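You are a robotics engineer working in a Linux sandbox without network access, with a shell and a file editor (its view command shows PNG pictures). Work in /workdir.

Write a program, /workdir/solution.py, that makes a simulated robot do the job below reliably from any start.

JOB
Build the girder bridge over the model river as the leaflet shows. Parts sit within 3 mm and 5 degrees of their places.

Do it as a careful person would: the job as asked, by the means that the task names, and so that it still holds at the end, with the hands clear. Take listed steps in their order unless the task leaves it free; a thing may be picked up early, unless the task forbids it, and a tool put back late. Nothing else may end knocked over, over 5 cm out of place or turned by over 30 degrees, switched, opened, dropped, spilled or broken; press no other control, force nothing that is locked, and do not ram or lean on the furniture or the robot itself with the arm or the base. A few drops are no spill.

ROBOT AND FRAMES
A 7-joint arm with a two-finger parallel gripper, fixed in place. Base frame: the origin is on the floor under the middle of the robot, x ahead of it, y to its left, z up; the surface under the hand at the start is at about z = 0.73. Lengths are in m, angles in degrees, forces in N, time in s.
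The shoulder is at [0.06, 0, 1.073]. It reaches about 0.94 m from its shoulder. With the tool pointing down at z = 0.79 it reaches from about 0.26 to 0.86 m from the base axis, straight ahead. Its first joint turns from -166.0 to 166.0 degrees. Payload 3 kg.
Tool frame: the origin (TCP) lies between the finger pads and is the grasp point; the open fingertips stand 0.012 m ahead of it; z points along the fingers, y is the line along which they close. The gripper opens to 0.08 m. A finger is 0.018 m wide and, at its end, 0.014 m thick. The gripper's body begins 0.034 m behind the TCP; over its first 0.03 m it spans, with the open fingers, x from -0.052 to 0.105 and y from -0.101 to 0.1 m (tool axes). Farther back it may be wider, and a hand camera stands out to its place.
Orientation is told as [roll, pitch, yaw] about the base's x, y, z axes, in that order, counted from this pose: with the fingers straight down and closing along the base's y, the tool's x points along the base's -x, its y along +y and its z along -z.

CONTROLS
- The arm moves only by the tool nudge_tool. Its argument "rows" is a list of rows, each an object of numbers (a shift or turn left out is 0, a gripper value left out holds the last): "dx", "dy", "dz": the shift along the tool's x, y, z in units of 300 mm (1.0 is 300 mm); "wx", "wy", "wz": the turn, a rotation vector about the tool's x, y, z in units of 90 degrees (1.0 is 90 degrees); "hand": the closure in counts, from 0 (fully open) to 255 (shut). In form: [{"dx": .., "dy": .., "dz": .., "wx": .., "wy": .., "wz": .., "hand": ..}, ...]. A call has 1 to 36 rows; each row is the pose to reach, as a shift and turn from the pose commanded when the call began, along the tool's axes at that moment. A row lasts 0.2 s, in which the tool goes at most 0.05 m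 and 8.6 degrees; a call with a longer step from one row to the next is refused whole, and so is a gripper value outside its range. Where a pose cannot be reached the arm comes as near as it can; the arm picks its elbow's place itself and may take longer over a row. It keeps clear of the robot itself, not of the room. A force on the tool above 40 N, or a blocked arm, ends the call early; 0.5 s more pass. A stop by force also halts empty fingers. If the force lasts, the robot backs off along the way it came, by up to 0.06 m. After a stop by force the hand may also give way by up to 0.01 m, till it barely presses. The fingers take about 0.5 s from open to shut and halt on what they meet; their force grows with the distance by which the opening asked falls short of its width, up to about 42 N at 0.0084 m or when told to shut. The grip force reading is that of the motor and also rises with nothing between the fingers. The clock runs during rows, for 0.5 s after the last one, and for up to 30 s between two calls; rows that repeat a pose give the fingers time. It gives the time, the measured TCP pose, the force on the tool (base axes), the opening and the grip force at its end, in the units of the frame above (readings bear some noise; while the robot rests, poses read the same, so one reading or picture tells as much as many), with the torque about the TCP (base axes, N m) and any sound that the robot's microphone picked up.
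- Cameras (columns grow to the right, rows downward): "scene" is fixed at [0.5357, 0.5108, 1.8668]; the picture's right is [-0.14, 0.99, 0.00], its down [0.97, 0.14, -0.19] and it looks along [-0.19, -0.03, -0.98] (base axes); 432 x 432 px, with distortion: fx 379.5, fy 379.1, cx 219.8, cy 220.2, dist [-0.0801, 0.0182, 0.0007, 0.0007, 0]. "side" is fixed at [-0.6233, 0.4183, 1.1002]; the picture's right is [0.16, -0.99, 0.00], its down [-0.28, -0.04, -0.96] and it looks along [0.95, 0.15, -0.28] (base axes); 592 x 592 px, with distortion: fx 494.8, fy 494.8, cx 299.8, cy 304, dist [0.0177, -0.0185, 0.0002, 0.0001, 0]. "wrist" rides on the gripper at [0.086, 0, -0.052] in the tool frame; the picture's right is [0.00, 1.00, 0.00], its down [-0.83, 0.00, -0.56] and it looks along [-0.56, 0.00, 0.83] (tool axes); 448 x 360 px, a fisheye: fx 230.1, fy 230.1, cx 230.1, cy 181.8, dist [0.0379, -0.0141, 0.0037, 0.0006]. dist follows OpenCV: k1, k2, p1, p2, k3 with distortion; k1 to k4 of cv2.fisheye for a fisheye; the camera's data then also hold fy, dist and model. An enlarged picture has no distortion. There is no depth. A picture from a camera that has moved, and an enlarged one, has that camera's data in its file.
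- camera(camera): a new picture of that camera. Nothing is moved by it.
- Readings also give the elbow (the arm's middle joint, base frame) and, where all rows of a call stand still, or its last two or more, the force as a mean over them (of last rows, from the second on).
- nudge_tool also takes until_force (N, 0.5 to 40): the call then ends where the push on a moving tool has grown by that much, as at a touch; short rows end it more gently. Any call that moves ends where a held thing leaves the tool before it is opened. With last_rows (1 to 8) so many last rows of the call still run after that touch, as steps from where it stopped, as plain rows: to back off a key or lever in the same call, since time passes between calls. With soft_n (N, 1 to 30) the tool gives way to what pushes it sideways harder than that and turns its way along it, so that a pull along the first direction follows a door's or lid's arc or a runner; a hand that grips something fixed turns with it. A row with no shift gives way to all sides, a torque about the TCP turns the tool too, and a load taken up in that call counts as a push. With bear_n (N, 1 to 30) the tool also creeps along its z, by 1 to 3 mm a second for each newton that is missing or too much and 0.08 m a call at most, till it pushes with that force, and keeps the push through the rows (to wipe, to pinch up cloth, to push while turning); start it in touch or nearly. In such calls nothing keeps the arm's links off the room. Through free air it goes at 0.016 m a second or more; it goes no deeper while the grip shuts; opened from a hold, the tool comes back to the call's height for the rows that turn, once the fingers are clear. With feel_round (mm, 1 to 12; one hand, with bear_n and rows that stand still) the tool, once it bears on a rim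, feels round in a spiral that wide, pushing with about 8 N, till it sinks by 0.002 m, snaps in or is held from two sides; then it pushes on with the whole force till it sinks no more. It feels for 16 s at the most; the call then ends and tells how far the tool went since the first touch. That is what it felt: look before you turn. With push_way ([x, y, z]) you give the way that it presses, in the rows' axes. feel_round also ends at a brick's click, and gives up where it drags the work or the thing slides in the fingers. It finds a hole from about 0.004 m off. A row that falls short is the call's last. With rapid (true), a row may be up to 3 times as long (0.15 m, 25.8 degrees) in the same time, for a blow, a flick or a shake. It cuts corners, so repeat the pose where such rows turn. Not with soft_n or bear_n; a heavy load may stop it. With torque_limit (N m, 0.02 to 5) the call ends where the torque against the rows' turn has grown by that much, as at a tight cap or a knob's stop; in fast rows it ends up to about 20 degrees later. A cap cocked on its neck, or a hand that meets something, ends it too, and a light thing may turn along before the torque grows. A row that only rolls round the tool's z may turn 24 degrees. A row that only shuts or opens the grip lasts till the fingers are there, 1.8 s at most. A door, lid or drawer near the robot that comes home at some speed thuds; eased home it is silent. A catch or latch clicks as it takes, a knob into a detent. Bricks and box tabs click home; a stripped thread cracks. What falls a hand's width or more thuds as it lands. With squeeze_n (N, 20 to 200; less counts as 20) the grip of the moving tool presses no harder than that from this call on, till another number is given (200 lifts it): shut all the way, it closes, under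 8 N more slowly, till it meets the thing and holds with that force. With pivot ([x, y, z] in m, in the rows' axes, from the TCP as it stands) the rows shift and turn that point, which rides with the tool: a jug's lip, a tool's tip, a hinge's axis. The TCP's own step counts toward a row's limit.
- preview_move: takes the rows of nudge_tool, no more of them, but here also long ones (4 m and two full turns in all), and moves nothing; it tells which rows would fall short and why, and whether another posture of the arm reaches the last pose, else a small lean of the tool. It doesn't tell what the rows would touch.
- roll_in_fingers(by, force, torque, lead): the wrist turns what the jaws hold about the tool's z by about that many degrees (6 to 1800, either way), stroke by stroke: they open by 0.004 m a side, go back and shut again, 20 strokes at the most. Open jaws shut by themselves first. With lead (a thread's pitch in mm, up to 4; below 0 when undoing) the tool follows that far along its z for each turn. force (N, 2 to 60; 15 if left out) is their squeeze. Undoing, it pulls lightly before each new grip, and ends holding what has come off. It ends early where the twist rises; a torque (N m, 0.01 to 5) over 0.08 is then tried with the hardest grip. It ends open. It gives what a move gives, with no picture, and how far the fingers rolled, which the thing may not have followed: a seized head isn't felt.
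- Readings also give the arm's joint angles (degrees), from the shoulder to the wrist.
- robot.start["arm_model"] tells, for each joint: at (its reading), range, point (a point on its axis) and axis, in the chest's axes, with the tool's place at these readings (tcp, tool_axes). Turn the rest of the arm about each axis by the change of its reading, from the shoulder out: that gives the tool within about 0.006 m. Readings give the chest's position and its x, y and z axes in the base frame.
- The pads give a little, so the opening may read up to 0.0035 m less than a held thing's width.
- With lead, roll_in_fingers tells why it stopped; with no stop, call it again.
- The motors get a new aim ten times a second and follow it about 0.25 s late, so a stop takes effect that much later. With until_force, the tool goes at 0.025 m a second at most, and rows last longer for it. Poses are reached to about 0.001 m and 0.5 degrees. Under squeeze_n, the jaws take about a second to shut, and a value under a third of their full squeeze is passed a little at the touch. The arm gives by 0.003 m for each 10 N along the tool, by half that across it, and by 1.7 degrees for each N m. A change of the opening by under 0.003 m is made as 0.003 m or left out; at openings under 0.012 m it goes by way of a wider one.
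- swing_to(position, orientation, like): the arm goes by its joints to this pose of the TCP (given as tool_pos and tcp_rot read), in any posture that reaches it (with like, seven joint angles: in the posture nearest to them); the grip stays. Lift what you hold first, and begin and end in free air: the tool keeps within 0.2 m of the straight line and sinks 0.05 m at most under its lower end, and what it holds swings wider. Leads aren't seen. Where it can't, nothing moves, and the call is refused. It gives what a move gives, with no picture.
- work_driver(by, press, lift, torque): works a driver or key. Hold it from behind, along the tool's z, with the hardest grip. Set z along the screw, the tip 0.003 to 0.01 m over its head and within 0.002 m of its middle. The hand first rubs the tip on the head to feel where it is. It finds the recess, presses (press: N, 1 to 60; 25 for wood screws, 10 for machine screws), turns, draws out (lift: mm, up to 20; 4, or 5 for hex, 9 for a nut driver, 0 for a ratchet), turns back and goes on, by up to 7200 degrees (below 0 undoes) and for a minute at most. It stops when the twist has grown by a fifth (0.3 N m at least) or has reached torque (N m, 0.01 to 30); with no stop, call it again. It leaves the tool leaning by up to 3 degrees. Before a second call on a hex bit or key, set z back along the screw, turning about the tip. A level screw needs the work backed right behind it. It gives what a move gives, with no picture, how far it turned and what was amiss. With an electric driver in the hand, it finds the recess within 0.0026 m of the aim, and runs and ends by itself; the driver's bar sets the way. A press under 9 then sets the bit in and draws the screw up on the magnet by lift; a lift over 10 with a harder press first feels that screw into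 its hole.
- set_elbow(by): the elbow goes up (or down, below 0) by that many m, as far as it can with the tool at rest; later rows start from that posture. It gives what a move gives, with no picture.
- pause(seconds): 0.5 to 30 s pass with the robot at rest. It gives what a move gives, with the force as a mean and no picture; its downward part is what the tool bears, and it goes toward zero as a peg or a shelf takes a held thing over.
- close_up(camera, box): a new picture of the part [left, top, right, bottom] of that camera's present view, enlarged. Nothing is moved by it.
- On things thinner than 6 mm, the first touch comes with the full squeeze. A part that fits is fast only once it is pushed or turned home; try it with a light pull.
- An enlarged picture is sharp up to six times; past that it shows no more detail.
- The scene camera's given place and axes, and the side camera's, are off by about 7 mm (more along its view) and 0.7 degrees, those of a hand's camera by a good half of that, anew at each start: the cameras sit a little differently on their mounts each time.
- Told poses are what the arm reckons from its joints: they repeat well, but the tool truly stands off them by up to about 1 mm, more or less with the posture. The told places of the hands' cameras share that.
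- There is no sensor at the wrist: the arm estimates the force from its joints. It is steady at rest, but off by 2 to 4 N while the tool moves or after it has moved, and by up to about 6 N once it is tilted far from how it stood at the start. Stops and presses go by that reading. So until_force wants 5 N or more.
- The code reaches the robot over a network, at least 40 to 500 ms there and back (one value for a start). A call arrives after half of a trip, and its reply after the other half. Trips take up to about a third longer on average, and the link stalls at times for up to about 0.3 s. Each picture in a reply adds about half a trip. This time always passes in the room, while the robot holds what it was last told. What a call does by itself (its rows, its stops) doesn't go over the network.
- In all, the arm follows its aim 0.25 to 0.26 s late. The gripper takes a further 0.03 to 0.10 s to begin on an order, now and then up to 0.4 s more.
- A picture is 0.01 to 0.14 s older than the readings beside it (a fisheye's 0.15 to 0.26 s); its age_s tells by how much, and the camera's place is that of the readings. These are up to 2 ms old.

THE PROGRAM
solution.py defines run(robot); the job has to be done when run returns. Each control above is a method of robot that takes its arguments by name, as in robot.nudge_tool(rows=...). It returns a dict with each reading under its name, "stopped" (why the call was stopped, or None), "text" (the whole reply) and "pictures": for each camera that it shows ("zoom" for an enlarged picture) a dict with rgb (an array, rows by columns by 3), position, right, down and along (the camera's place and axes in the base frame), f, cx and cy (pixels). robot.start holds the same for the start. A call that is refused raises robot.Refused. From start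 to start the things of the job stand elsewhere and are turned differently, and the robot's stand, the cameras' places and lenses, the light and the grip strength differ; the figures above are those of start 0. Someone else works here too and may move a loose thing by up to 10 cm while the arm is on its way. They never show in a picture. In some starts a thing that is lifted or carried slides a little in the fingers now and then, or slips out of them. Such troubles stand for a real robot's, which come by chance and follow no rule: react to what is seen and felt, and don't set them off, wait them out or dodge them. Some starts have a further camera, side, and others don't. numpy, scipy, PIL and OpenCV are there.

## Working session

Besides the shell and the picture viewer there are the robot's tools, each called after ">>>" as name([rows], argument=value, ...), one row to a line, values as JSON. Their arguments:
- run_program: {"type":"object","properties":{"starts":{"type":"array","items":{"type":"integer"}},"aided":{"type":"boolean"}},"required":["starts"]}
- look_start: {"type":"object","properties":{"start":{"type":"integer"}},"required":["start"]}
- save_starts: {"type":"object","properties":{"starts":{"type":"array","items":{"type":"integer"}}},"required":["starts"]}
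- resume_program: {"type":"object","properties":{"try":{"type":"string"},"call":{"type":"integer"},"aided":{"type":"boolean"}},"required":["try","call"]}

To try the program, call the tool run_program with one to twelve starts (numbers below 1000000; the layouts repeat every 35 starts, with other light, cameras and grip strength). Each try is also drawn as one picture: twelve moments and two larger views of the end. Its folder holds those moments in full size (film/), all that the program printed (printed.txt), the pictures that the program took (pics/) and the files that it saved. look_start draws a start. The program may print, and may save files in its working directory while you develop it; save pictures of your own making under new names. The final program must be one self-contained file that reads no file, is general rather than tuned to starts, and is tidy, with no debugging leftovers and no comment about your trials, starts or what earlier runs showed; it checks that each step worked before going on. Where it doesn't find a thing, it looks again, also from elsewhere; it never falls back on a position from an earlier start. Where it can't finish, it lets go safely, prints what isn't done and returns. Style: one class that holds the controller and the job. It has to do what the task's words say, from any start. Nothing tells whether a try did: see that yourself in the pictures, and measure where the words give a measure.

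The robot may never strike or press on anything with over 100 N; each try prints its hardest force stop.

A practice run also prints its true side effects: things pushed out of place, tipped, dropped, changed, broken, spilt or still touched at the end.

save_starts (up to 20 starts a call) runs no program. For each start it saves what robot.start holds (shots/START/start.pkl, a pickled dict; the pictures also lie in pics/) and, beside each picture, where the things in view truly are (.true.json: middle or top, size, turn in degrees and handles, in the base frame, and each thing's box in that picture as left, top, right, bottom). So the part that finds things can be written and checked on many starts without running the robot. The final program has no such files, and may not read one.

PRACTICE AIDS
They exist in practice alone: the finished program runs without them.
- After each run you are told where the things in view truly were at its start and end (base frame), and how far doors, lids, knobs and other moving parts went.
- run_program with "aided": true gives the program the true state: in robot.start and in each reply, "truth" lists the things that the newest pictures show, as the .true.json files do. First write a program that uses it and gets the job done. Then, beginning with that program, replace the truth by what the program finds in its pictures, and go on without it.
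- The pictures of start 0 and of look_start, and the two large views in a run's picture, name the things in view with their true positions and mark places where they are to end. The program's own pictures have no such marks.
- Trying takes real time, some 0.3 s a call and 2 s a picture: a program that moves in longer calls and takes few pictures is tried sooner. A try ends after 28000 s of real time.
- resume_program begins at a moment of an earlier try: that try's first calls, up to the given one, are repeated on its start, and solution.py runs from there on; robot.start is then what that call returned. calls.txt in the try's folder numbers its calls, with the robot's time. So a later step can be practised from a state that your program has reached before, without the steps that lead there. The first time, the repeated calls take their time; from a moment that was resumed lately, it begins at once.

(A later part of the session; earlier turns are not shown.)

```bash
cd /workdir && cat src/c_vision.py
```

```text
# ---------------------------------------------------------------- seeing

OPPONENT = np.array([[0.33, 0.34, 0.33], [1.2, -1.2, 0], [0.5, 0.5, -1.0]], np.float32)

# Doubts: shifts along and turns about three axes.
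ON_TABLE = (20, 20, 0.5, 0.1, 0.1, 10)
LYING = (10, 10, 3, 4, 4, 10)
FALLEN = (10, 10, 6, 8, 8, 10)
UNMOVED = (1.5, 1.5, 1, 0.7, 0.7, 0.7)


def camera_of(picture):
    axes = Rotation.from_matrix(np.array([picture[k] for k in ('right', 'down', 'along')]).T).as_matrix()
    return frame(np.multiply(picture['position'], 1000), axes)


def make_view(picture, mount=np.eye(4)):
    """A pinhole picture with its camera (corrected by 'mount'), its colour slopes and its tints."""
    told = camera_of(picture)
    rgb = picture['rgb'].astype(np.float32)
    fine, soft = (cv2.GaussianBlur(rgb, (0, 0), sigma) for sigma in (0.7, 2.0))
    red, green, blue = np.log(fine + 8).transpose(2, 0, 1)
    tints = np.dstack([red - green, blue - green, green])
    wood = tints[(red - green > 0.05) & (red - green < 0.5) & (blue - green < -0.22)]
    tints -= np.median(wood, axis=0) if len(wood) > 2000 else (0.18, -0.36, 4.8)
    return Record(told=told, camera=told @ mount, f=picture['f'], centre=np.array([picture['cx'], picture['cy']]),
                  size=len(rgb), light=soft + 14, tints=tints, hand=[], maps={},
                  du=cv2.Sobel(fine, -1, 1, 0) / 8, dv=cv2.Sobel(fine, -1, 0, 1) / 8)


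def project(view, points):
    """Pixels and depths of points given in the base frame."""
    local = (points - view.camera[:3, 3]) @ view.camera[:3, :3]
    depth = np.maximum(local[..., 2], 1.0)
    return local[..., :2] / depth[..., None] * view.f + view.centre, depth


def sample(image, pixels):
    grid = pixels.reshape(len(pixels), -1, 2).astype(np.float32)
    values = cv2.remap(image, grid, None, cv2.INTER_LINEAR, borderMode=cv2.BORDER_CONSTANT)
    return values.reshape(pixels.shape[:-1] + image.shape[2:])


def hidden(points, eye, things):
    """Which points lie behind one of the things, (shape, pose) pairs, as seen from the eye."""
    covered = np.zeros(len(points), bool)
    for shape, pose in things:
        local, source = apply(inv(pose), points), apply(inv(pose), eye)
        rays = unit(local - source)
        to_middle = shape.middle - source
        aside = np.linalg.norm(np.cross(rays, to_middle), axis=1)
        near = np.flatnonzero(~covered & (aside < np.linalg.norm(shape.high - shape.middle)))
        normals, bounds = shape.planes[..., :3].reshape(-1, 3), shape.planes[..., 3].ravel() - 0.08
        rate = normals @ (source - local[near]).T + 1e-9
        reach = ((bounds[:, None] - normals @ local[near].T) / rate).reshape(len(shape.planes), 10, -1)
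        entering = rate.reshape(reach.shape) < 0
        enter, leave = np.where(entering, reach, 0).max(1), np.where(entering, 1, reach).min(1)
        covered[near] = (enter < leave).any(0)
    return covered


def in_sight(view, points, things):
    pixels, depth = project(view, points)
    seen = (depth > 20) & (pixels > 3).all(1) & (pixels < view.size - 4).all(1)
    seen[seen] = ~hidden(points[seen], view.camera[:3, 3], things + view.hand)
    return seen


def likeness(tints, tint):
    """1 where the colour lies in the tint's range, fading to 0 outside it."""
    low, high = np.array(tint, np.float32).T
    outside = np.maximum(np.maximum(low - tints, tints - high), 0)
    return np.exp(-(outside ** 2).sum(-1) / 0.05 ** 2)


def evidence(contrast):
    return contrast ** 2 / (contrast ** 2 + 0.05 ** 2)


def find_edges(view, pixels, normals, spread):
    """Looks along the normals for edges; gives the likely offset to one, and the belief in it."""
    pitch = 0.5 if spread < 3 else 1.0
    count = int((2.5 * spread + 1) / pitch) + 1
    offsets = np.arange(-count, count + 1) * pitch
    lines = pixels[:, None] + offsets[:, None] * normals[:, None]
    du, dv, light = (sample(image, lines) for image in (view.du, view.dv, view.light))
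    nu, nv = normals.T[..., None, None].astype(np.float32)
    across, along = du * nu + dv * nv, dv * nu - du * nv
    height = np.linalg.norm(across @ OPPONENT.T, axis=2)
    before, here, after = height[:, :-2], height[:, 1:-1], height[:, 2:]
    peak = (here > before) & (here >= after)
    place = offsets[1:-1] + peak * pitch * 0.5 * (before - after) / np.minimum(before + after - 2 * here, -1e-6)
    contrast = [np.linalg.norm(slope / (light + 1) @ OPPONENT.T, axis=2)[:, 1:-1] for slope in (across, along)]
    weight = peak * evidence(np.maximum(contrast[0] - contrast[1], 0)) * np.exp(-0.5 * (place / spread) ** 2)
    total = weight.sum(1)
    return (weight ** 2 * place).sum(1) / ((weight ** 2).sum(1) + 1e-9), np.minimum(total, weight.max(1))


def visible_edges(view, shape, pose, others):
    points, ways = apply(pose, shape.points), shape.ways @ pose[:3, :3].T
    sideways = np.linalg.norm(np.cross(ways, unit(points - view.camera[:3, 3])), axis=1) > 0.2
    return np.flatnonzero(sideways & in_sight(view, points, [(shape, pose), *others]))


def edge_equations(view, points, ways, about, spread):
    """Pixel offsets of edge points, their weights, and how they change with a step of the
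    thing (along the axes of the pose 'about') and with a step of the camera."""
    pixels, depth = project(view, points)
    normals = unit((project(view, points + 0.1 * ways)[0] - pixels) @ [[0, 1], [-1, 0]])
    width = np.clip(spread * view.f / np.median(depth), 1.0, 14.0)
    offsets, belief = find_edges(view, pixels, normals, width)
    lean = -((pixels - view.centre) * normals).sum(1, keepdims=True)
    slope = np.hstack([view.f * normals, lean]) / depth[:, None] @ view.camera[:3, :3].T
    rates = []
    for pose in (about, view.camera):
        twist = np.radians(np.cross(points - pose[:3, 3], slope))
        rates.append(np.hstack([slope @ pose[:3, :3], twist @ pose[:3, :3]]))
    return offsets, belief, width, np.hstack([rates[0], -rates[1]])


def fit(shape, pose, views, doubt, spread=3.0, axes=None, others=(), mount_doubt=None):
    """Moves a shape until its edges lie on those of the pictures.

    'pose' is where it is expected and 'doubt' by how much that may be off (three shifts and
    three turns along 'axes', the base's if left out). 'spread' is how far to look for the
    edges. With 'mount_doubt', the camera's place on the hand is corrected in the same fit.
    The result's match tells how well its edges show on average, and its support how much
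    more they show in sum than edges would by chance.
    """
    about = frame(apply(pose, shape.middle)) if axes is None else axes
    mount = inv(views[0].told) @ views[0].camera
    stiffness = np.r_[doubt, mount_doubt if mount_doubt else [1e-6] * 6] ** -2.0
    state = np.zeros(12)
    spreads = np.r_[np.geomspace(spread, 0.3, max(2, int(2.5 * np.log2(spread / 0.3)))), 0.3, 0.3]
    for turn_number, spread in enumerate(spreads):
        moved = about @ pose_of(state[:6])
        now = moved @ inv(about) @ pose
        if turn_number in (0, len(spreads) // 2):
            chosen = [visible_edges(view, shape, now, others) for view in views]
        matrix, vector, beliefs = np.diag(stiffness), -stiffness * state, [np.zeros(0)]
        for view, index in zip(views, chosen):
            if mount_doubt:
                view.camera = view.told @ mount @ pose_of(state[6:])
            if len(index):
                offsets, belief, width, rates = edge_equations(
                    view, apply(now, shape.points[index]), shape.ways[index] @ now[:3, :3].T,
                    frame(moved[:3, 3], about[:3, :3]), spread)
                weights = belief * min(1, 80 / len(index)) / (0.25 + 0.15 * width ** 2)
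                matrix += rates.T * weights @ rates
                vector += rates.T @ (weights * offsets)
                beliefs.append(belief)
        state += np.linalg.solve(matrix, vector)
    beliefs = np.concatenate(beliefs)
    return Record(shape=shape, pose=about @ pose_of(state[:6]) @ inv(about) @ pose, count=len(beliefs),
                  match=beliefs.sum() / (len(beliefs) + 1), support=(beliefs - 0.25).sum() / len(shape.points),
                  mount=mount @ pose_of(state[6:]))


def top_and_ring(shape, pose):
    """Points on the coloured faces that look up, and points in a ring just around them."""
    top = shape.skin[shape.normals @ pose[2, :3] > 0.4]
    up = (abs(pose[2, :3]) / (shape.high - shape.low)).argmax()
    shares = np.array([s for s in product(np.linspace(-1, 1, 5), repeat=3) if s[up] == 0 and max(np.abs(s)) == 1])
    ring = shape.middle + shares * (shape.high - shape.middle + 6)
    ring[:, up] = top[:, up].mean() if len(top) else 0
    return apply(pose, top), apply(pose, ring)


def colour_match(view, shape, pose, others=()):
    """How well the shape's tint shows on it and not around it, where no other thing accounts for it."""
    eye, alike, means = view.camera[:3, 3], [thing for thing in others if thing[0].tint is shape.tint], []
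    for points in top_and_ring(shape, pose):
        points = points[in_sight(view, points, [(shape, pose), *others])]
        weights = 1 - 0.8 * hidden(3 * points - 2 * eye, eye, alike)
        tints = sample(view.tints, project(view, points)[0]) if len(points) else np.zeros((0, 3))
        means.append(weights @ likeness(tints, shape.tint) / max(len(points), 1))
    return means[0] - 0.6 * means[1]


def best_fit(shape, starts, views, doubt, spreads=(2,), axes=None, others=()):
    """The best of the fits from several starts, of which the first is the expected pose.

    Its score tells how well its edges and its colour show; its merit, by which rival fits
    are ranked, also counts how many edges it accounts for.
    """
    results = [fit(shape, start, views, doubt, spread, axes, others) for start, spread in product(starts, spreads)]
    for result in results:
        result.colour = np.mean([colour_match(view, shape, result.pose, others) for view in views])
        result.score = result.match * result.colour
        result.merit = result.support / len(views) * (0.3 + max(result.colour, 0))
    return max(results, key=lambda result: result.merit * (1 - 0.008 * sum(gap(result.pose, starts[0]))))


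def fit_held(shape, hold, tool, views):
    """The best fit of a part that was last seen at 'hold' in the tool's frame, and may have slid between the pads."""
    # Only the edges that run from pad to pad show such a slide well, so they count several times.
    crosswise = abs(shape.ways @ hold[1, :3]) > 0.9
    shape = with_edges(shape, np.repeat(np.arange(len(crosswise)), np.where(crosswise, 4, 1)))

    def tries(pose, *slides):
        return [fit(shape, tool @ shift(x, 0, z) @ turn(Y, pitch) @ pose, views, (1.5, 0.5, 1.5, 0.4, 1, 0.4), 1.2, tool)
                for x, z, pitch in product(*slides)]

    def worth(result):
        slide = sum(gap(tool, result.pose @ inv(hold)))
        return (result.match - 0.25) * min(result.count / (results[0].count + 1) + 0.2, 1) * (1 - 0.008 * slide)

    results = tries(hold, (0, 4, -4), (0, 4), (0, 3, -3, 6, -6))
    if max(results, key=worth).match < 0.47:
        results += tries(hold, (0, 5, -5, 10, -10), (0, 4, 8), (0, 5, -5, 9, -9, 13, -13))
    results += tries(inv(tool) @ max(results, key=worth).pose, (0, 1.7, -1.7), (0, 1.5, -1.5), (0.5, -0.5))
    return max(results, key=worth)


def swung(shape, pose, vector):
    """The pose turned about the middle of the shape's body."""
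    middle = (shape.skin.min(0) + shape.skin.max(0)) / 2
    return pose @ frame(middle) @ turn(vector) @ frame(-middle)


def resting(shape, roll, pitch, height):
    """The pose of a shape that is rolled and pitched, with its lowest point at a height over the origin."""
    tipped = turn(Y, pitch) @ turn(X, roll)
    return shift(*-apply(tipped, shape.middle)[:2], height - apply(tipped, shape.vertices)[..., 2].min()) @ tipped


def plan_maps(view, grid, level):
    """The picture laid out on a level grid: edge evidence in eight directions, and the tints."""
    key = (level, grid.shape, *grid[0, 0], *grid[1, 1])
    if key not in view.maps:
        fine = cv2.resize(grid, None, fx=2, fy=2)
        pixels = project(view, np.dstack([fine, np.full(fine.shape[:2], level)]))[0].astype(np.float32)
        du, dv = (sample(slope / view.light @ OPPONENT.T, pixels) for slope in (view.du, view.dv))
        uu, uv, vv = ((a * b).sum(2) for a, b in ((du, du), (du, dv), (dv, dv)))
        east, north = (np.gradient(pixels, axis=k) for k in (1, 0))
        edges = []
        for angle in np.arange(8, dtype=np.float32) * np.pi / 8:
            u, v = unit(np.cos(angle) * east + np.sin(angle) * north).transpose(2, 0, 1)
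            along = u * u * uu + 2 * u * v * uv + v * v * vv
            contrast = np.maximum(np.sqrt(abs(uu + vv - along)) - np.sqrt(abs(along)), 0)
            edges.append(cv2.GaussianBlur(cv2.dilate(evidence(contrast), None), (0, 0), 1.0)[::2, ::2])
        view.maps[key] = (255 * np.array(edges)).astype(np.uint8), sample(view.tints, pixels[::2, ::2]).astype(np.float16)
    return view.maps[key]


def sweep(views, shape, rest, centre, reach, cell, count):
    """Tries a resting shape at every place and heading around a centre; gives the likeliest, with their votes."""
    points, ways = apply(rest, shape.points), shape.ways @ rest[:3, :3].T
    seen = ~hidden(points, np.array([0, 0, TABLE + 500]), [(shape, rest)]) & (abs(ways[:, 2]) < 0.6)
    choose = np.random.default_rng(0).permutation
    index = choose(np.flatnonzero(seen))[:80]
    top, ring = top_and_ring(shape, rest)
    top = choose(top)[:24]
    points, angles = np.vstack([points[index], top, ring]), heading(ways[index].T)
    weights = np.r_[[1 / len(index)] * len(index), [0.8 / max(len(top), 1)] * len(top), [-0.4 / len(ring)] * len(ring)]
    levels = np.round(points[:, 2] / (4 * cell)) * 4 * cell
    radius = np.linalg.norm(points[:, :2], axis=1).max()
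    margin, size = 50 * int(np.ceil(radius / cell / 50 + 0.02)), 2 * int(reach / cell) + 1
    line = (np.arange(size + 2 * margin) - size // 2 - margin) * float(cell)
    grid = np.stack(np.meshgrid(centre[0] + line, centre[1] + line), axis=2)
    layers = {}
    for level in set(levels):
        edges, tints = zip(*[plan_maps(view, grid, level) for view in views])
        colours = [likeness(tint.astype(np.float32), shape.tint) for tint in tints]
        layers[level] = [*np.mean(edges, axis=0, dtype=np.float32) / 255, np.mean(colours, axis=0)]
    best, best_yaw = np.zeros((2, size, size), np.float32)
    for yaw in np.arange(0, 180 if abs(rest[2, 2]) > 0.999 and not shape.middle[1] else 360, 115 * cell / radius):
        cells = np.round(apply(turn(Z, yaw), points)[:, :2] / cell).astype(int) + margin
        kinds = np.r_[np.round((angles + yaw) / 22.5).astype(int) % 8, [8] * (len(top) + len(ring))]
        total = np.zeros((size, size), np.float32)
        for (i, j), level, kind, weight in zip(cells, levels, kinds, weights):
            cv2.scaleAdd(layers[level][kind][j:j + size, i:i + size], weight, total, total)
        best_yaw[total > best] = yaw
        np.maximum(best, total, out=best)
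    found = []
    for _ in range(count):
        j, i = np.unravel_index(best.argmax(), best.shape)
        found.append((best[j, i], shift(*grid[j + margin, i + margin]) @ turn(Z, best_yaw[j, i]) @ rest))
        cv2.circle(best, (int(i), int(j)), 6, 0, -1)
    return found


def detect(views, shape, rests, centre, reach, cell=2.5, count=4, doubt=FALLEN, others=()):
    """Fits of the shape in pictures, the best first."""
    guesses = [guess for rest in rests for guess in sweep(views, shape, rest, centre, reach, cell, count)]
    poses = []
    for vote, pose in sorted(guesses, key=lambda guess: -guess[0]):
        rivals = sum(np.linalg.norm(apply(pose, shape.middle) - apply(other, shape.middle)) < 25 for other in poses)
        if vote > 0.6 and rivals < 4 and len(poses) < 4 * count:
            poses.append(pose)
    results = [best_fit(shape, [pose], views, doubt, (0.6 * cell, 1.6 * cell), others=others) for pose in poses]
    results.sort(key=lambda result: -result.merit)
    return [one for k, one in enumerate(results) if all(max(gap(one.pose, better.pose)) > 3 for better in results[:k])]


def polish(found, views, others):
    """Tries a doubtful fit again, tilted and shifted a little."""
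    if found.score > 0.48:
        return found
    starts = [swung(found.shape, found.pose, vector) for vector in (0 * X, 14 * X, -14 * X, 3 * Y, -3 * Y)]
    aside = np.cross(Z, found.pose[:3, 0])
    starts += [frame(step) @ found.pose for step in (4 * Z, -4 * Z, 5 * aside, -5 * aside)]
    return best_fit(found.shape, starts, views, FALLEN, others=others)


def find_wall(view, board, side):
    """Where a wall meets the table beside a board (side: +1 or -1 along its x), or None."""
    best, wall = 0.6, None
    distances, along = np.arange(130, 600, 2.0), np.arange(-250, 151, 20.0)
    points = np.stack(np.broadcast_arrays(along[None] * -side, distances[:, None], 0.0), axis=2).reshape(-1, 3)
    for angle in range(-20, 21):
        axes = board @ turn(Z, angle - 90 * side)
        spots = apply(axes, points)
        seen = in_sight(view, spots, []).reshape(len(distances), -1)
        tints = sample(view.tints, project(view, spots)[0][None])[0]
        grey = ((tints[:, 0] < -0.06) & (tints[:, 1] > 0.12)).reshape(seen.shape) & seen
        for k in range(5, len(distances) - 40):
            beyond = grey[k:k + 40].sum() / (seen[k:k + 40].sum() + 30)
            step = (grey[k:k + 4].sum() - grey[k - 4:k].sum()) / (seen[k:k + 4].sum() + 5)
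            if beyond > 0.8 and step > best:
                best, wall = step, axes @ shift(0, distances[k] - 1, 0)
    return wall
```

```bash
cd /workdir && cat src/d_plan.py
```

```text
# ---------------------------------------------------------------- the hand and its room

TOOL_DOWN = np.diag([-1.0, 1.0, -1.0])
CAMERA = np.array([86.0, 0.0, -52.0])
FINGERTIP, PAD_HALF = 12.0, 9.0
UPPER_ARM, FOREARM, LONGEST = 326.6, 392.8, 710.0


@cache
def make_hand(opening, with_camera=True):
    """The hand in the tool's frame, with the clearance that each of its blocks should keep."""
    inner = opening / 2
    fingers = mirrored(block(PAD_HALF, (inner, inner + 14), (-6.5, FINGERTIP)),
                       block(10.5, (inner + 1, inner + 20), (-15, -6.5)),
                       block(10.5, (inner + 3, inner + 27), (-34, -15)))
    body = [block(21, 101, (-100, -34)), block((-54, -21), 30, (-86, -48))]
    if with_camera:
        body += [block((76, 113), 13, (-88, -52)), block((21, 80), 13, (-105, -70)),
                 block(50, 100, (-150, -100)), block(62, 62, (-270, -150))]
    hand = make_solid(fingers + body)
    hand.margins = np.array([0.7] * 2 + [2.0] * 4 + [7.0] * len(body))
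    return hand


def boxes_of(things):
    """Centres, axes and half sizes of the blocks of (solid, pose) pairs."""
    return (np.vstack([apply(pose, (solid.lows + solid.highs) / 2) for solid, pose in things]),
            np.array([pose[:3, :3] for solid, pose in things for _ in solid.lows]),
            np.vstack([(solid.highs - solid.lows) / 2 for solid, _ in things]))


def clearance(boxes, obstacles, enough=40.0):
    """For each box, its distance from the nearest obstacle (at least); negative where they overlap."""
    offsets = np.einsum('bki,abk->abi', obstacles[1], boxes[0][:, None] - obstacles[0])
    rough = np.linalg.norm(np.maximum(abs(offsets) - obstacles[2], 0), axis=2)
    a, b = np.nonzero(rough - np.linalg.norm(boxes[2], axis=1)[:, None] < enough)
    axes = np.einsum('nki,nkj->nij', obstacles[1][b], boxes[1][a])
    own = np.broadcast_to(np.eye(3), axes.shape)
    other = axes.transpose(0, 2, 1)
    crossed = np.cross(own[:, :, None], other[:, None]).reshape(-1, 9, 3)
    ways = np.concatenate([own, other, unit(crossed + 1e-6)], axis=1)
    apart = (abs(ways @ offsets[a, b, :, None]) - abs(ways) @ obstacles[2][b, :, None]
             - abs(ways @ axes) @ boxes[2][a, :, None]).max((1, 2), initial=-np.inf)
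    nearest = np.full(len(boxes[0]), enough)
    np.minimum.at(nearest, a, apart)
    return nearest


def room(hand, tools, obstacles):
    """How much more than its margins the hand keeps from the obstacles at these poses."""
    spare = clearance(boxes_of([(hand, tool) for tool in tools]), obstacles)
    return (spare.reshape(len(tools), -1) - hand.margins).min()


def twist_of(tools):
    """The wrist's twist against the arm, for one tool pose or many."""
    axes = (tools[..., :3, :3] @ TOOL_DOWN).T
    yaw = heading((axes[0, 0] + axes[1, 1], axes[0, 1] - axes[1, 0]))
    return wrap(heading((tools[..., :3, 3] - SHOULDER).T) - yaw + 45).T - 45


def posture(tool):
    """Splits a tool pose into its place, the wrist's twist and the tool's lean, as seen from the shoulder."""
    bearing, twist = heading(tool[:3, 3] - SHOULDER), twist_of(tool)
    lean = turn(Z, -bearing) @ tool @ frame(axes=TOOL_DOWN) @ turn(Z, twist)
    return np.r_[tool[:3, 3], twist, step_of(lean)[3:]]


def tool_at(values):
    """The inverse of posture()."""
    toward = frame(values[:3]) @ turn(Z, heading(values[:3] - SHOULDER))
    return toward @ turn(values[4:]) @ turn(Z, -values[3]) @ frame(axes=TOOL_DOWN)


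def wrist_of(tools):
    """The places of the flange and of the wrist as seen from the shoulder, and the normal of the arm's plane."""
    flange = tools[..., :3, 3] - 207 * tools[..., :3, 2] - SHOULDER
    side = unit(np.cross(Z, flange))
    return flange, flange - 88 * unit(np.cross(tools[..., :3, 2], side)), side


def within_reach(tool):
    """The tool pose, drawn toward the shoulder if the arm would have to straighten for it."""
    wrist = wrist_of(tool)[1]
    return frame(unit(wrist * (1, 1, 0)) * min(LONGEST - np.linalg.norm(wrist), 0)) @ tool


def strain(tools):
    """A cost for nearing the limits of the arm, or for bending the wrist so far back that it may flip over."""
    way, (flange, wrist, side) = tools[..., :3, 2], wrist_of(tools)
    stretch, radius = np.linalg.norm(wrist, axis=-1), np.linalg.norm(flange[..., :2], axis=-1)
    corner = np.arccos(np.minimum((stretch ** 2 + FOREARM ** 2 - UPPER_ARM ** 2) / (2 * stretch * FOREARM), 1))
    slope = np.arctan2(way[..., 2], (way * np.cross(side, Z)).sum(-1))
    sideways = np.arcsin(abs((way * side).sum(-1)))
    bend = np.degrees(np.arcsin(wrist[..., 2] / stretch) - corner - slope - 0.4 * sideways) - 12
    twist = abs(twist_of(tools) + 45)
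    cost = np.maximum([(stretch - 685) / 12, (280 - radius) / 40, (twist - 110) / 25, -bend / 5], 0).sum(0)
    beyond = (stretch > LONGEST) | (radius < 170) | (twist > 150) | (bend < -25) | (way[..., 2] > -0.45)
    return cost + 100 * beyond


def tool_by_joints(model, joints):
    """The tool's pose at these joint angles."""
    pose = shift(z=SHOULDER[2])
    for point, axis, angle in zip(model['point'], model['axis'], np.subtract(joints, model['at'])):
        pivot = frame(np.multiply(point, 1000))
        pose = pose @ pivot @ turn(axis, angle) @ inv(pivot)
    return pose @ frame(np.multiply(model['tcp'], 1000), Rotation.from_matrix(model['tool_axes']).as_matrix().T)


def blend(start, end, most_shift=45.0, most_turn=8.0, late=0):
    """Poses from one tool pose to another. The wrist turns the way its joint allows, late (1) or early (-1)."""
    first, last = posture(start), posture(end)
    count = 1
    while True:
        poses = [tool_at(first + (last - first) * np.repeat([share, share - late * share * (1 - share)], (3, 4)))
                 for share in np.linspace(0, 1, count + 1)]
        excess = np.max([np.divide(gap(a, b), (most_shift, most_turn)) for a, b in zip(poses, poses[1:])])
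        if excess <= 1:
            return poses[1:]
        count = max(count + 1, int(count * excess))


def rows_of(start, poses):
    """The poses as rows for the arm, with turns that run on past a half turn."""
    rows, last = [], np.zeros(3)
    for pose in poses:
        place, vector = np.split(step_of(inv(start) @ pose), 2)
        last = min(vector, vector - 360 * unit(vector), key=lambda option: np.linalg.norm(option - last))
        rows.append(dict(zip(('dx', 'dy', 'dz', 'wx', 'wy', 'wz'), np.r_[place / 300, last / 90].tolist())))
    return rows


def raised(tool, height):
    """The tool pose that much higher, with the pads staying in their planes."""
    way = Z - tool[2, 1] * tool[:3, 1]
    return frame(way * height / way[2]) @ tool


def backed(tool, distance):
    """The tool pose drawn back along the fingers."""
    return tool @ shift(z=-distance)


def slender(shape):
    return shape is GIRDER or shape is RAILING


def roll_of(pose):
    """How far a part is rolled about its length from standing upright."""
    return heading(pose[2, [2, 1]])


def grip_depth(shape, x, roll):
    """The height of the flanks of a rolled part at this point of its length, and how far down the pads may go."""
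    points = shape.vertices[(shape.lows[:, 0] < x + PAD_HALF) & (shape.highs[:, 0] > x - PAD_HALF)].reshape(-1, 3)
    _, spans, heights = apply(turn(X, roll), points).T
    flanks = heights[spans < spans.min() + 0.6], heights[spans > spans.max() - 0.6]
    if roll % 90:
        return min(flank.max() for flank in flanks), 9
    both = np.concatenate(flanks)
    return both.max(), 5.4 if shape is TRACK and roll % 180 == 0 else min(np.ptp(both) - 1.5, 20)


def pad_contact(points):
    """Where the pads meet a part, given its edge points in the tool's frame, and whether they meet it broadly."""
    between, near = (points[(abs(points[:, 0]) < PAD_HALF + play) & (points[:, 2] < FINGERTIP + play)]
                     for play in (-0.9, 2))
    if len(between) < 4:
        return 0, 0, False
    low, high = between[:, 1].min(), between[:, 1].max()
    patches = [np.ptp(between[abs(between[:, 1] - side) < 0.6], axis=0).max() for side in (low, high)]
    return low, high, min(patches) > 8 and np.ptp(near[:, 1]) < high - low + 1.1


def grasps(shape, roll):
    """Ways to grip a part that is rolled by this much: their costs, widths and tool poses in its frame.

    At a multiple of 90 degrees the pads lie on its faces; otherwise they pinch two of its edges.
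    """
    closing, up = turn(X, roll)[1:3, :3]
    pitches, cants = (0, 10, -10, 20, -20, *range(30, 61, 5), *range(-60, -29, 5)), (0, 5, -5, 10, -10)
    if slender(shape) and roll % 180:
        # The jaws don't square a plate by its edges, and the camera has to face it to tell how it hangs.
        pitches, cants = [pitch for pitch in pitches if pitch >= 0], (0,)
    cants = [(cant, turn(X, cant)) for cant in ((0,) if roll % 90 else cants)]
    half, options = shape.high[0], []
    for way, offset in product((1, -1), [x for x in range(-98, 99, 14) if abs(x) <= half - PAD_HALF]):
        along = np.cross(way * closing, -up)
        axes = frame(axes=np.array([along, way * closing, -up]).T)
        top, depth = grip_depth(shape, offset * along[0], roll)
        for pitch, short in product(pitches, np.arange(0, min(depth - 2.9, 8), 2.5)):
            lean = turn(Y, pitch)
            drop = FINGERTIP * lean[2, 2] + PAD_HALF * abs(lean[2, 0])
            pose = frame(offset * along + up * (top - depth + short + drop)) @ axes @ lean
            low, high, sure = pad_contact(apply(inv(pose), shape.points))
            cost = (abs(offset) / 35 + max(pitch, -1.4 * pitch) / (2 * min(depth, 15)) + 6 * short / depth
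                    + 4 * (not sure))
            # The camera has to see the held part well, and of a plain railing also the face of its end.
            cost += max(35 + offset - half, 0) / 8
            if shape is RAILING and roll == 0:
                eye = abs(apply(pose, CAMERA)) - shape.high
                cost += max(27 - heading(eye[[2, 0]]), 0) / 3 + abs(pitch) / 20
            pose = pose @ shift(y=(low + high) / 2)
            options += [(cost + abs(cant) / 4, round(high - low, 1), pose @ tilt) for cant, tilt in cants]
    return [np.array(column) for column in zip(*[option for option in options if 3 < option[1] < 72])]
```

```bash
cd /workdir && sed -n 1,420p src/e_main.py
```

```text
# ---------------------------------------------------------------- the job

def across(x, z):
    return shift(x, 0, z) @ turn(Z, 90)


# The leaflet's steps: each part with its place on the base and the depth to which it engages.
STEPS = [Record(shape=shape, place=place, depth=depth) for shape, places, depth in (
    (PIER, [across(x, 15) for x in (-85, 85)], 9),
    (CAP, [across(x, 61) for x in (-85, 85)], 9),
    (GIRDER, [shift(0, y, 65) for y in (-30, 30)], 13),
    (BEAM, [across(x, 90) for x in (-96, 96, -32, 32)], 13),
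    (TRACK, [shift(0, 0, 99)], 11),
    (RAILING, [shift(0, y, 100) for y in (-45, 45)], 10)) for place in places]
FOOTING = assembly([(BASE, np.eye(4))] + [(step.shape, step.place) for step in STEPS[:4]])
KINDS = (PIER, CAP, GIRDER, BEAM, TRACK, RAILING)
HALF_TURNS = (np.eye(4), turn(Z, 180))
HOLDERS = {GIRDER.name: shift(0, 116, 8), RAILING.name: shift(0, 74, 9)}

# Parts of the wrist camera's view.
WIDE, MIDDLE, NEAR = [30, 10, 430, 300], [110, 10, 350, 250], [70, 10, 390, 290]

SAFE_LEVEL = TABLE + 75
TOPS = TABLE + np.array([0.4, 8.4, 15.4])
TOUCH = 7.0
MOST_TROUBLES = 14

# Ways for a part to lie: its roll, its pitch and the height of its lowest point over the table.
EVERYDAY_RESTS = [(0, 0, 6), (90, 0, 4), (12, 0, 1), (0, 12, 1)]
FALLEN_RESTS = [*product(range(0, 181, 30), (0, 15, -15, 40, -40), (2, 15)), (0, 90, 6), (0, 70, 4), (90, 70, 4)]
PERCHED_RESTS = [*product(range(0, 181, 45), (0, 15, -15), range(30, 121, 15)),
                 *product(range(0, 181, 45), (35, -35, 60, -60), (15, 35, 60))]


def board_under(girder):
    """The board that holds a girder along its far side."""
    options = [levelled(girder) @ half @ shift(y=-116) for half in HALF_TURNS]
    return min(options, key=lambda pose: np.linalg.norm(pose[:3, 3] - SHOULDER))


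def settled(shape, pose):
    """The pose of a part made level on the top that it seems to rest on, or None if it doesn't."""
    up = np.round(pose[2, :3])
    height = apply(pose, shape.middle)[2] - abs(up) @ (shape.high - shape.middle)
    level = min(TOPS, key=lambda top: abs(top - height))
    if abs(level - height) > 3.5 or unit(up) @ pose[2, :3] < np.cos(np.radians(3.5)) or abs(up).sum() != 1:
        return None
    middle = frame(apply(pose, shape.middle))
    return middle @ shift(z=level - height) @ turn(np.degrees(np.cross(pose[:3, :3] @ up, Z))) @ inv(middle) @ pose


def squared(pose, grasp):
    """A part's pose in the tool's frame once the jaws have squared and centred it."""
    pose = turn(np.degrees(np.cross(pose[:3, :3] @ np.round(grasp[:3, 1]), Y))) @ pose
    return shift(y=-apply(pose, grasp[:3, 3])[1]) @ pose


class BridgeBuilder:
    """Moves the arm, keeps track of where everything is, and builds the bridge."""

    def __init__(self, robot):
        self.robot = robot
        self.offset = np.eye(4)
        self.note(robot.start)
        self.camera_on_hand = inv(self.tool) @ camera_of(robot.start['pictures']['wrist'])
        self.mount = np.eye(4)
        self.base = None
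        self.boards, self.room_things = [], [(TABLE_TOP, shift(z=TABLE))]
        self.loose, self.built, self.pending = [], [], list(STEPS)
        self.held = None
        self.focus = self.tool
        self.dead_ends = []
        self.chance = np.random.default_rng(0)

    # ------------------------------------------------------------ what is known

    def note(self, reply):
        axes = Rotation.from_euler('xyz', reply['tcp_rot'], degrees=True).as_matrix() @ TOOL_DOWN
        self.tool = frame(np.multiply(reply['tool_pos'], 1000), axes) @ self.offset
        self.opening = reply['width'] * 1000
        self.joints = np.array(reply['joint angles'])
        return reply

    def bridge(self):
        if self.base is None:
            return []
        return [(BASE, self.base)] + [(step.shape, self.base @ step.place) for step in self.built]

    def fixtures(self):
        return self.bridge() + [(BOARD, pose) for pose in self.boards]

    def things(self, but=None):
        """Everything on the table, as (shape, pose) pairs."""
        return self.fixtures() + [(part.shape, part.pose) for part in without(self.loose, but)]

    def obstacles(self, but=None):
        return boxes_of(self.things(but) + self.room_things)

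    def missing(self, shape, score=0.0):
        """How many parts of a kind are still needed, and not found with at least this score."""
        return (sum(step.shape is shape for step in self.pending)
                - sum(part.shape is shape and part.score >= score for part in self.loose))

    def missing_kinds(self):
        return [shape for shape in KINDS if self.missing(shape, 0.48) > 0]

    def holders(self, shape):
        return [board @ HOLDERS[shape.name] for board in self.boards if shape.name in HOLDERS]

    def seats(self, shape):
        """The places where a part of this kind reaches into a holder or into the bridge."""
        return self.holders(shape) + [self.base @ step.place for step in self.pending if step.shape is shape]

    def load(self, tool):
        return [(self.held.shape, tool @ self.held.pose)] if self.held else []

    # ------------------------------------------------------------ moving

    def follow(self, poses, opening=None, **options):
        """Moves the tool through the poses; gives the reason if it was stopped."""
        stopped = None
        while poses and not stopped:
            rows, poses = rows_of(self.tool, poses[:24]), poses[24:]
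            if opening is not None:
                rows[0]['hand'] = float(np.clip(255 * (1 - opening / 80), 0, 255))
            stopped = self.note(self.robot.nudge_tool(rows=rows, **options))['stopped']
            if poses and np.any(np.greater(gap(self.tool, poses[0]), (49, 8.5))):
                poses = blend(self.tool, poses[0]) + poses[1:]
        if self.held and (self.opening < 2.5 or 'left the tool' in (stopped or '')):
            name, self.held, self.focus = self.held.shape.name, None, self.tool
            raise RuntimeError(f'the {name} has slipped from the fingers')
        return stopped

    def go(self, poses, opening=None):
        """A move through free air, which has to arrive."""
        stopped = self.follow(poses + poses[-1:], opening)
        if abs(self.joints[2]) > 30 and not stopped and not strain(self.tool):
            self.note(self.robot.set_elbow(by=0.1))
        if not stopped and 3 < gap(self.tool, poses[-1])[0] < 30:
            stopped = self.follow(blend(self.tool, poses[-1], 15, 4) + poses[-1:])
        distance, angle = gap(self.tool, poses[-1])
        if stopped or distance > 5 or angle > 3:
            raise RuntimeError(stopped or 'the arm fell short of its aim')

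    def feel_to(self, tool):
        """A slow move that ends at a touch; gives the height that was left to go."""
        self.follow(blend(self.tool, tool, 10, 2), until_force=TOUCH)
        return self.tool[2, 3] - tool[2, 3]

    def lowest(self, tool):
        """The height of the lowest point of the hand and of what it holds."""
        centres, axes, halves = boxes_of([(make_hand(self.opening), tool)] + self.load(tool))
        return (centres[:, 2] - (abs(axes[:, 2]) * halves).sum(1)).min()

    def above(self, tool, level=SAFE_LEVEL):
        """The tool pose raised until nothing of the hand or its load is below the level."""
        return raised(tool, max(level - self.lowest(tool), 0))

    def headroom(self, tool, hand, obstacles):
        """How much the tool has to be raised to pass over the things, and what room it lacks even then."""
        margin = 12 + self.held.shape.high[0] / 10 if self.held else 0
        least = max((TABLE + 22 + margin if self.held else SAFE_LEVEL) - self.lowest(tool), 0)
        options = []
        for height in least + np.arange(0, 260, 8):
            pose = raised(tool, height)
            spare = room(hand, [pose], obstacles) - (8 if self.held else 15)
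            if self.held:
                spare = min(spare, clearance(boxes_of(self.load(pose)), obstacles).min() - margin)
            options.append((height, max(-spare, 0)))
            if spare >= 0:
                break
        return min(options, key=lambda option: option[0] / 40 + option[1])

    def untangle(self):
        """Turns a wrist that has flipped over back again, high above the table."""
        self.follow(blend(self.tool, self.above(self.tool, TABLE + 170), 20))
        for share in (0.8, 0):
            roll, twist = share * self.joints[4], share * (self.joints[6] + 45) - 45
            goal = np.array([heading(self.base[:3, 3] - SHOULDER), -30, 0, 150, roll, 45, twist])
            steps = np.linspace(self.joints, goal, int(abs(goal - self.joints).sum() / 6) + 2)
            self.follow([tool_by_joints(self.robot.start['arm_model'], joints) for joints in steps])

    def travel(self, goal, opening=None):
        """Goes to a pose, or as little above it as the things allow, on a low way that clears them."""
        if abs(self.joints[4]) > 115:
            self.untangle()
        obstacles, hand = self.obstacles(), make_hand(round(max(self.opening, opening or 0)))
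        routes = []
        for late in (0, 1, -1):
            poses = [self.tool] + [within_reach(pose) for pose in blend(self.tool, goal, 32, 7.5, late)]
            heights, lacks = np.array([self.headroom(pose, hand, obstacles) for pose in poses]).T
            routes.append((lacks.max() + lacks.mean(), poses, heights))
            if lacks.max() < 2:
                break
        _, poses, heights = min(routes, key=lambda route: route[0])
        rank = np.arange(len(poses))
        ramps = heights - 25 * np.maximum(abs(rank - rank[:, None]) - 1, 0)
        corners = [raised(pose, height) for pose, height in zip(poses, ramps.max(1))]
        corners = [self.tool, corners[0], *corners, raised(poses[-1], heights[-1])]
        self.go([pose for start, end in zip(corners, corners[1:]) for pose in blend(start, end)], opening)

    def reachable(self, tools):
        """Asks the arm whether it could pass through these poses in turn."""
        poses = [pose for start, end in zip([self.tool] + tools, tools) for pose in blend(start, end, 400, 60)]
        return not self.robot.preview_move(rows=rows_of(self.tool, poses)).get('would fall short')

    # ------------------------------------------------------------ looking

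    def photograph(self, box):
        view = make_view(self.robot.close_up(camera='wrist', box=box)['pictures']['zoom'], self.mount)
        reading, self.tool = self.tool @ inv(self.offset), view.told @ inv(self.camera_on_hand)
        self.offset = inv(reading) @ self.tool
        view.hand = [(make_hand(self.opening, with_camera=False), self.tool)]
        return view

    def magnify(self, point):
        """A much enlarged picture of a point, from where the hand is."""
        lens, ray = self.robot.start['pictures']['wrist'], unit(apply(inv(self.tool @ self.camera_on_hand), point))
        pixel = (lens['cx'], lens['cy']) + lens['f'] * np.arccos(ray[2]) * unit(ray[:2])
        middle = np.clip(pixel, 65, np.subtract(lens['rgb'].shape[1::-1], 65)).astype(int)
        return self.photograph([*(middle - 65).tolist(), *(middle + 65).tolist()])

    def best_viewpoint(self, options):
        """Out of (cost, tool pose) pairs, the cheapest pose that the arm can reach."""
        for cost, tool in sorted(options, key=lambda option: option[0])[:8]:
            if cost < 25 and self.reachable([tool]):
                return tool
        raise RuntimeError('the camera cannot be brought to look there')

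    def look(self, target, distance, twist=0, lean=0, apart=0):
        """Pictures a point from above: by choice with this twist and lean, and this far from the last viewpoint."""
        obstacles, options = self.obstacles(), []
        for turned, leaned in product((0, 30, -30, 60, -60, 100, -100, 140, -140, 180), (0, 12, -12, 24, -24, 36, 48)):
            axes = (tool_at(np.r_[target, twist + turned, 0, 0, 0]) @ turn(Y, 21 - lean - leaned))[:3, :3]
            tool = frame(target - axes @ (CAMERA + distance * unit(np.array([-0.385, 0, 1]))), axes)
            cramped = max(20 - room(make_hand(80), [tool], obstacles), 0) + max(SAFE_LEVEL - self.lowest(tool), 0)
            alike = max(apart - np.linalg.norm(apply(tool, CAMERA) - apply(self.tool, CAMERA)), 0)
            options.append((strain(tool) + cramped + alike / 15 + abs(turned) / 100 + abs(leaned) / 12, tool))
        self.travel(self.best_viewpoint(options), 80)
        return self.photograph(MIDDLE)

    def look_twice(self, point, distance=400):
        target = np.r_[point[:2], TABLE]
        return [self.look(target, distance, lean=22), self.look(target, distance, apart=0.35 * distance)]

    def look_aside(self, tool, opening=None):
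        """A close picture of the place of a grasp, from an angle that shows the flank of the part."""
        obstacles, hand = self.obstacles(), make_hand(80)
        options = []
        for roll, pitch, yaw in product((28, -28), (0, 12, -12, 24, -24), (0, 30, -30)):
            pose = within_reach(self.above(backed(tool @ turn(tool[2, :3], yaw) @ turn(Y, pitch) @ turn(X, roll), 85)))
            options.append((strain(pose) + (abs(pitch) + abs(yaw)) / 20 - room(hand, [pose], obstacles) / 10, pose))
        self.travel(self.best_viewpoint(options), opening)
        return self.photograph(NEAR)

    def look_closely(self, tool, opening=None):
        """Two close pictures of the place of a grasp: from the side, then along the fingers."""
        aside = self.look_aside(tool, opening)
        self.travel(self.above(backed(tool, 55)))
        return [aside, self.photograph(NEAR)]

    def overlook(self, point, farthest):
        """A wide picture from high up, taken on the way from the shoulder to a point."""
        toward = (point - SHOULDER) * (1, 1, 0)
        spot = SHOULDER + unit(toward) * min(max(np.linalg.norm(toward) - 20, 400), farthest)
        self.travel(self.above(tool_at(np.r_[spot, 0, 0, 8, 0]), TABLE + 330), 80)
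        return self.photograph(WIDE)

    def glances(self, view):
        """A picture, and then as many more to the left and the right as are asked for."""
        ahead = self.tool[:3, 3] - SHOULDER
        yield view
        for angle in (0, 30, -30, 60, -60):
            yield self.overlook(SHOULDER + apply(turn(Z, angle), ahead), 450)

    def find_base(self, first):
        for view in self.glances(first):
            for found in detect([view], BASE, [shift(z=TABLE)], self.tool[:3, 3], 700, 5, doubt=(20, 20, 8, 1, 1, 10)):
                if found.score > (0.2 if self.built else 0.4):
                    halves = [levelled(found.pose) @ half for half in HALF_TURNS]
                    return min(halves, key=lambda pose: gap(pose, self.tool if self.base is None else self.base)[1])
        raise RuntimeError('the base is nowhere to be seen')

    def find_leaflet(self, view):
        """The leaflet, which leans away from the robot, or None."""
        for found in detect([view], LEAFLET, [shift(z=TABLE) @ LEAFLET_LEAN], self.tool[:3, 3], 800, 8,
                            doubt=(30, 30, 15, 0.5, 0.5, 10)):
            if found.score > 0.3 and found.pose[:2, 1] @ (found.pose[:3, 3] - SHOULDER)[:2] > 0:
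                return levelled(found.pose) @ LEAFLET_LEAN
        return None

    def find_boards(self, first):
        """Finds the two boards by the girders that stand along their far sides."""
        for view in self.glances(first):
            for girder in detect([view], GIRDER, [shift(z=TABLE + 8)], self.base[:3, 3], 600, 4, 6, LYING):
                board = board_under(girder.pose)
                if girder.score > 0.15 and all(gap(board, pose)[0] > 250 for pose in self.boards + [self.base]):
                    self.boards.append(board)
            if len(self.boards) >= 2:
                break
        self.boards = sorted(self.boards[:2], key=lambda pose: -heading(pose[:3, 3] - SHOULDER))

    def survey(self):
        """Finds the base, the leaflet, the boards, the wall and the parts."""
        size = len(self.robot.start['pictures']['scene']['rgb'])
        scene = make_view(self.robot.close_up(camera='scene', box=[0, 0, size, size])['pictures']['zoom'])
        leaflet = self.find_leaflet(scene)
        self.base = self.find_base(scene)
        overview = self.overlook(self.base[:3, 3], 600)
        self.base = self.find_base(overview)
        leaflet = self.find_leaflet(overview) if leaflet is None else leaflet
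        if leaflet is not None:
            self.room_things.append((LEAFLET, fit(LEAFLET, leaflet, [overview], (15, 15, 1, 0.5, 0.5, 1.5), 15).pose))
        self.calibrate(overview)
        self.find_boards(overview)
        surveyed = [self.survey_board(index) for index in range(len(self.boards))]
        kinds = self.missing_kinds()
        for views, centre in surveyed:
            self.take_stock(views, centre, 260, kinds, EVERYDAY_RESTS)
        for _, centre in surveyed:
            if any(self.missing(shape, 0.3) > 0 for shape in KINDS):
                self.rescan(centre, 200)

    def calibrate(self, overview):
        """Learns how the camera truly sits on the hand, from views of the base with the wrist turned."""
        views = [overview]
        for twist, lean in ((50, 15), (-45, -10), (-135, 20)):
            views.append(self.look(apply(self.base, BASE.middle), 250, twist, lean))
            for view in views:
                view.camera = view.told @ self.mount
            result = fit(BASE, levelled(self.base), views, ON_TABLE, 8, mount_doubt=(4, 4, 6, 0.5, 0.5, 0.5))
            self.base, self.mount = result.pose, result.mount
        if result.match < 0.3:
            raise RuntimeError('the base looks different from view to view')

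    def survey_board(self, index):
        """Measures a board, what stands in its holders and the wall beside it; gives the pictures and their centre."""
        board = self.boards[index]
        centre = apply(board, np.array([0, -30, 0]))
        views = self.look_twice(centre)
        for girder in detect(views, GIRDER, [shift(z=TABLE + 8)], apply(board, 116 * Y), 50, count=1)[:1]:
            board = board_under(girder.pose)
        board = self.boards[index] = fit(BOARD, board, views, (1, 1, 0.3, 0.1, 0.1, 0.3), 1.5).pose
        wall = find_wall(self.photograph(WIDE), board, np.sign(board[:3, 0] @ (board[:3, 3] - self.base[:3, 3])))
        if wall is not None:
            self.room_things.append((WALL, wall))
        self.take_stock(views, centre, 260)
        return views, centre

    def take_stock(self, views, centre, reach, kinds=(), rests=()):
        """Brings the list of loose parts up to date with pictures of the things around a centre."""
        fixtures, found = self.fixtures(), []
        ground = boxes_of(self.room_things[:1] + [(BOARD, pose) for pose in self.boards])
        for part in self.loose:
            again = best_fit(part.shape, [part.pose], views, UNMOVED, others=fixtures)
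            found.append(again if np.linalg.norm(part.pose[:2, 3] - centre[:2]) < reach and again.count > 60 else part)
        for shape, holder in [(shape, holder) for shape in KINDS for holder in self.holders(shape)]:
            part = best_fit(shape, [holder], views, UNMOVED, others=fixtures)
            if part.score > 0.2 and part.count > 150:
                part.score, part.merit = part.score + 0.3, part.merit + 0.05
                found.append(part)
        for shape in kinds:
            poses = [resting(shape, roll, pitch, TABLE + height) for roll, pitch, height in rests]
            fits = detect(views, shape, poses, centre, reach, others=fixtures)
            for part in [polish(one, views, fixtures) for one in fits[:3]] + fits[3:]:
                # From afar, shadows make a part seem to have sunk into what it rests on.
                depth = -clearance(boxes_of([(shape, part.pose)]), ground).min()
                part.pose = shift(z=np.clip(depth - 3, 0, 5)) @ part.pose
                found.append(part)
        for step in self.pending[:2] if kinds else []:
            starts = [self.base @ step.place @ shift(x, 0, 3) for x in (0, 9, -9, 18, -18)]
            found.append(best_fit(step.shape, starts, views, LYING, (2, 5), others=fixtures))
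        self.loose = []
        for part in sorted(found, key=lambda part: -part.merit):
            contact = clearance(boxes_of([(part.shape, part.pose)]), self.obstacles()).min()
            sunk = any(gap(part.pose, seat)[0] < 10 for seat in self.seats(part.shape))
            if part.score > 0.26 and self.missing(part.shape) > 0 and (sunk or -4.5 < contact < 5) and all(
                    gap(part.pose, other.pose)[0] > 8 for other in self.loose if other.shape is part.shape):
                self.loose.append(part)

    def search(self, shape):
        """Looks for a part that is missing: where the hand last worked, then all over the table."""
        toward = self.base[:3, 3] - SHOULDER
        spots = [pose[:3, 3] for pose in [*self.boards, self.base, self.focus]]
        for spot in spots + [SHOULDER + apply(turn(Z, angle), toward) for angle in (25, -25, 55, -55)]:
            self.rescan(spot, 200)
            if any(part.shape is shape for part in self.loose):
                return
        raise RuntimeError(f'no {shape.name} is to be seen')

    def rescan(self, spot, reach):
        """Looks again at the things around a spot, where parts may have come to lie in any way."""
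        views = self.look_twice(spot, 340)
        from_bridge = np.linalg.norm(spot[:2] - self.base[:2, 3])
        if from_bridge < 240:
            self.inspect(views if from_bridge < 60 else self.look_twice(self.base[:3, 3], 340))
        self.take_stock(views, spot, reach)
        for rests in (EVERYDAY_RESTS, FALLEN_RESTS, PERCHED_RESTS)[:3 if from_bridge < 240 else 2]:
            self.take_stock(views, spot, reach, self.missing_kinds(), rests)

    def check_base(self, views):
        """Measures where the base stands, by all that is built on it."""
        whole = assembly([(BASE, np.eye(4))] + [(step.shape, step.place) for step in self.built])
        starts = [(0, 0, 0, 1.5), (0, 0, 0, 4), (2.5, 0, 0, 2), (-2.5, 0, 0, 2), (0, 2.5, 0, 2), (0, -2.5, 0, 2),
                  (0, 0, 1, 2), (0, 0, -1, 2)]
        result = max((fit(whole, levelled(self.base) @ shift(x, y) @ turn(Z, angle), views, ON_TABLE, spread,
                          others=self.load(self.tool)) for x, y, angle, spread in starts), key=lambda one: one.match)
        if result.match > 0.3:
            self.base = result.pose
        return result.match > 0.3

    def sway(self, views):
        """How far the footing stands aside from the deck, which leaning girders carry sideways."""
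        others = self.bridge()[5:] + self.load(self.tool)
        result = max((fit(FOOTING, self.base @ shift(y=y), views, (0.5, 5, 0.5, 0.05, 0.05, 0.2), 1.5, self.base, others)
                      for y in (0, 2, -2, 4, -4)), key=lambda one: one.match)
        return (inv(self.base) @ result.pose)[1, 3] if result.count > 100 and result.match > 0.4 else 0

    def misfit(self, step, views):
        """How far a part is from the place of this step, as a share of what is allowed; nan if the place isn't seen."""
```

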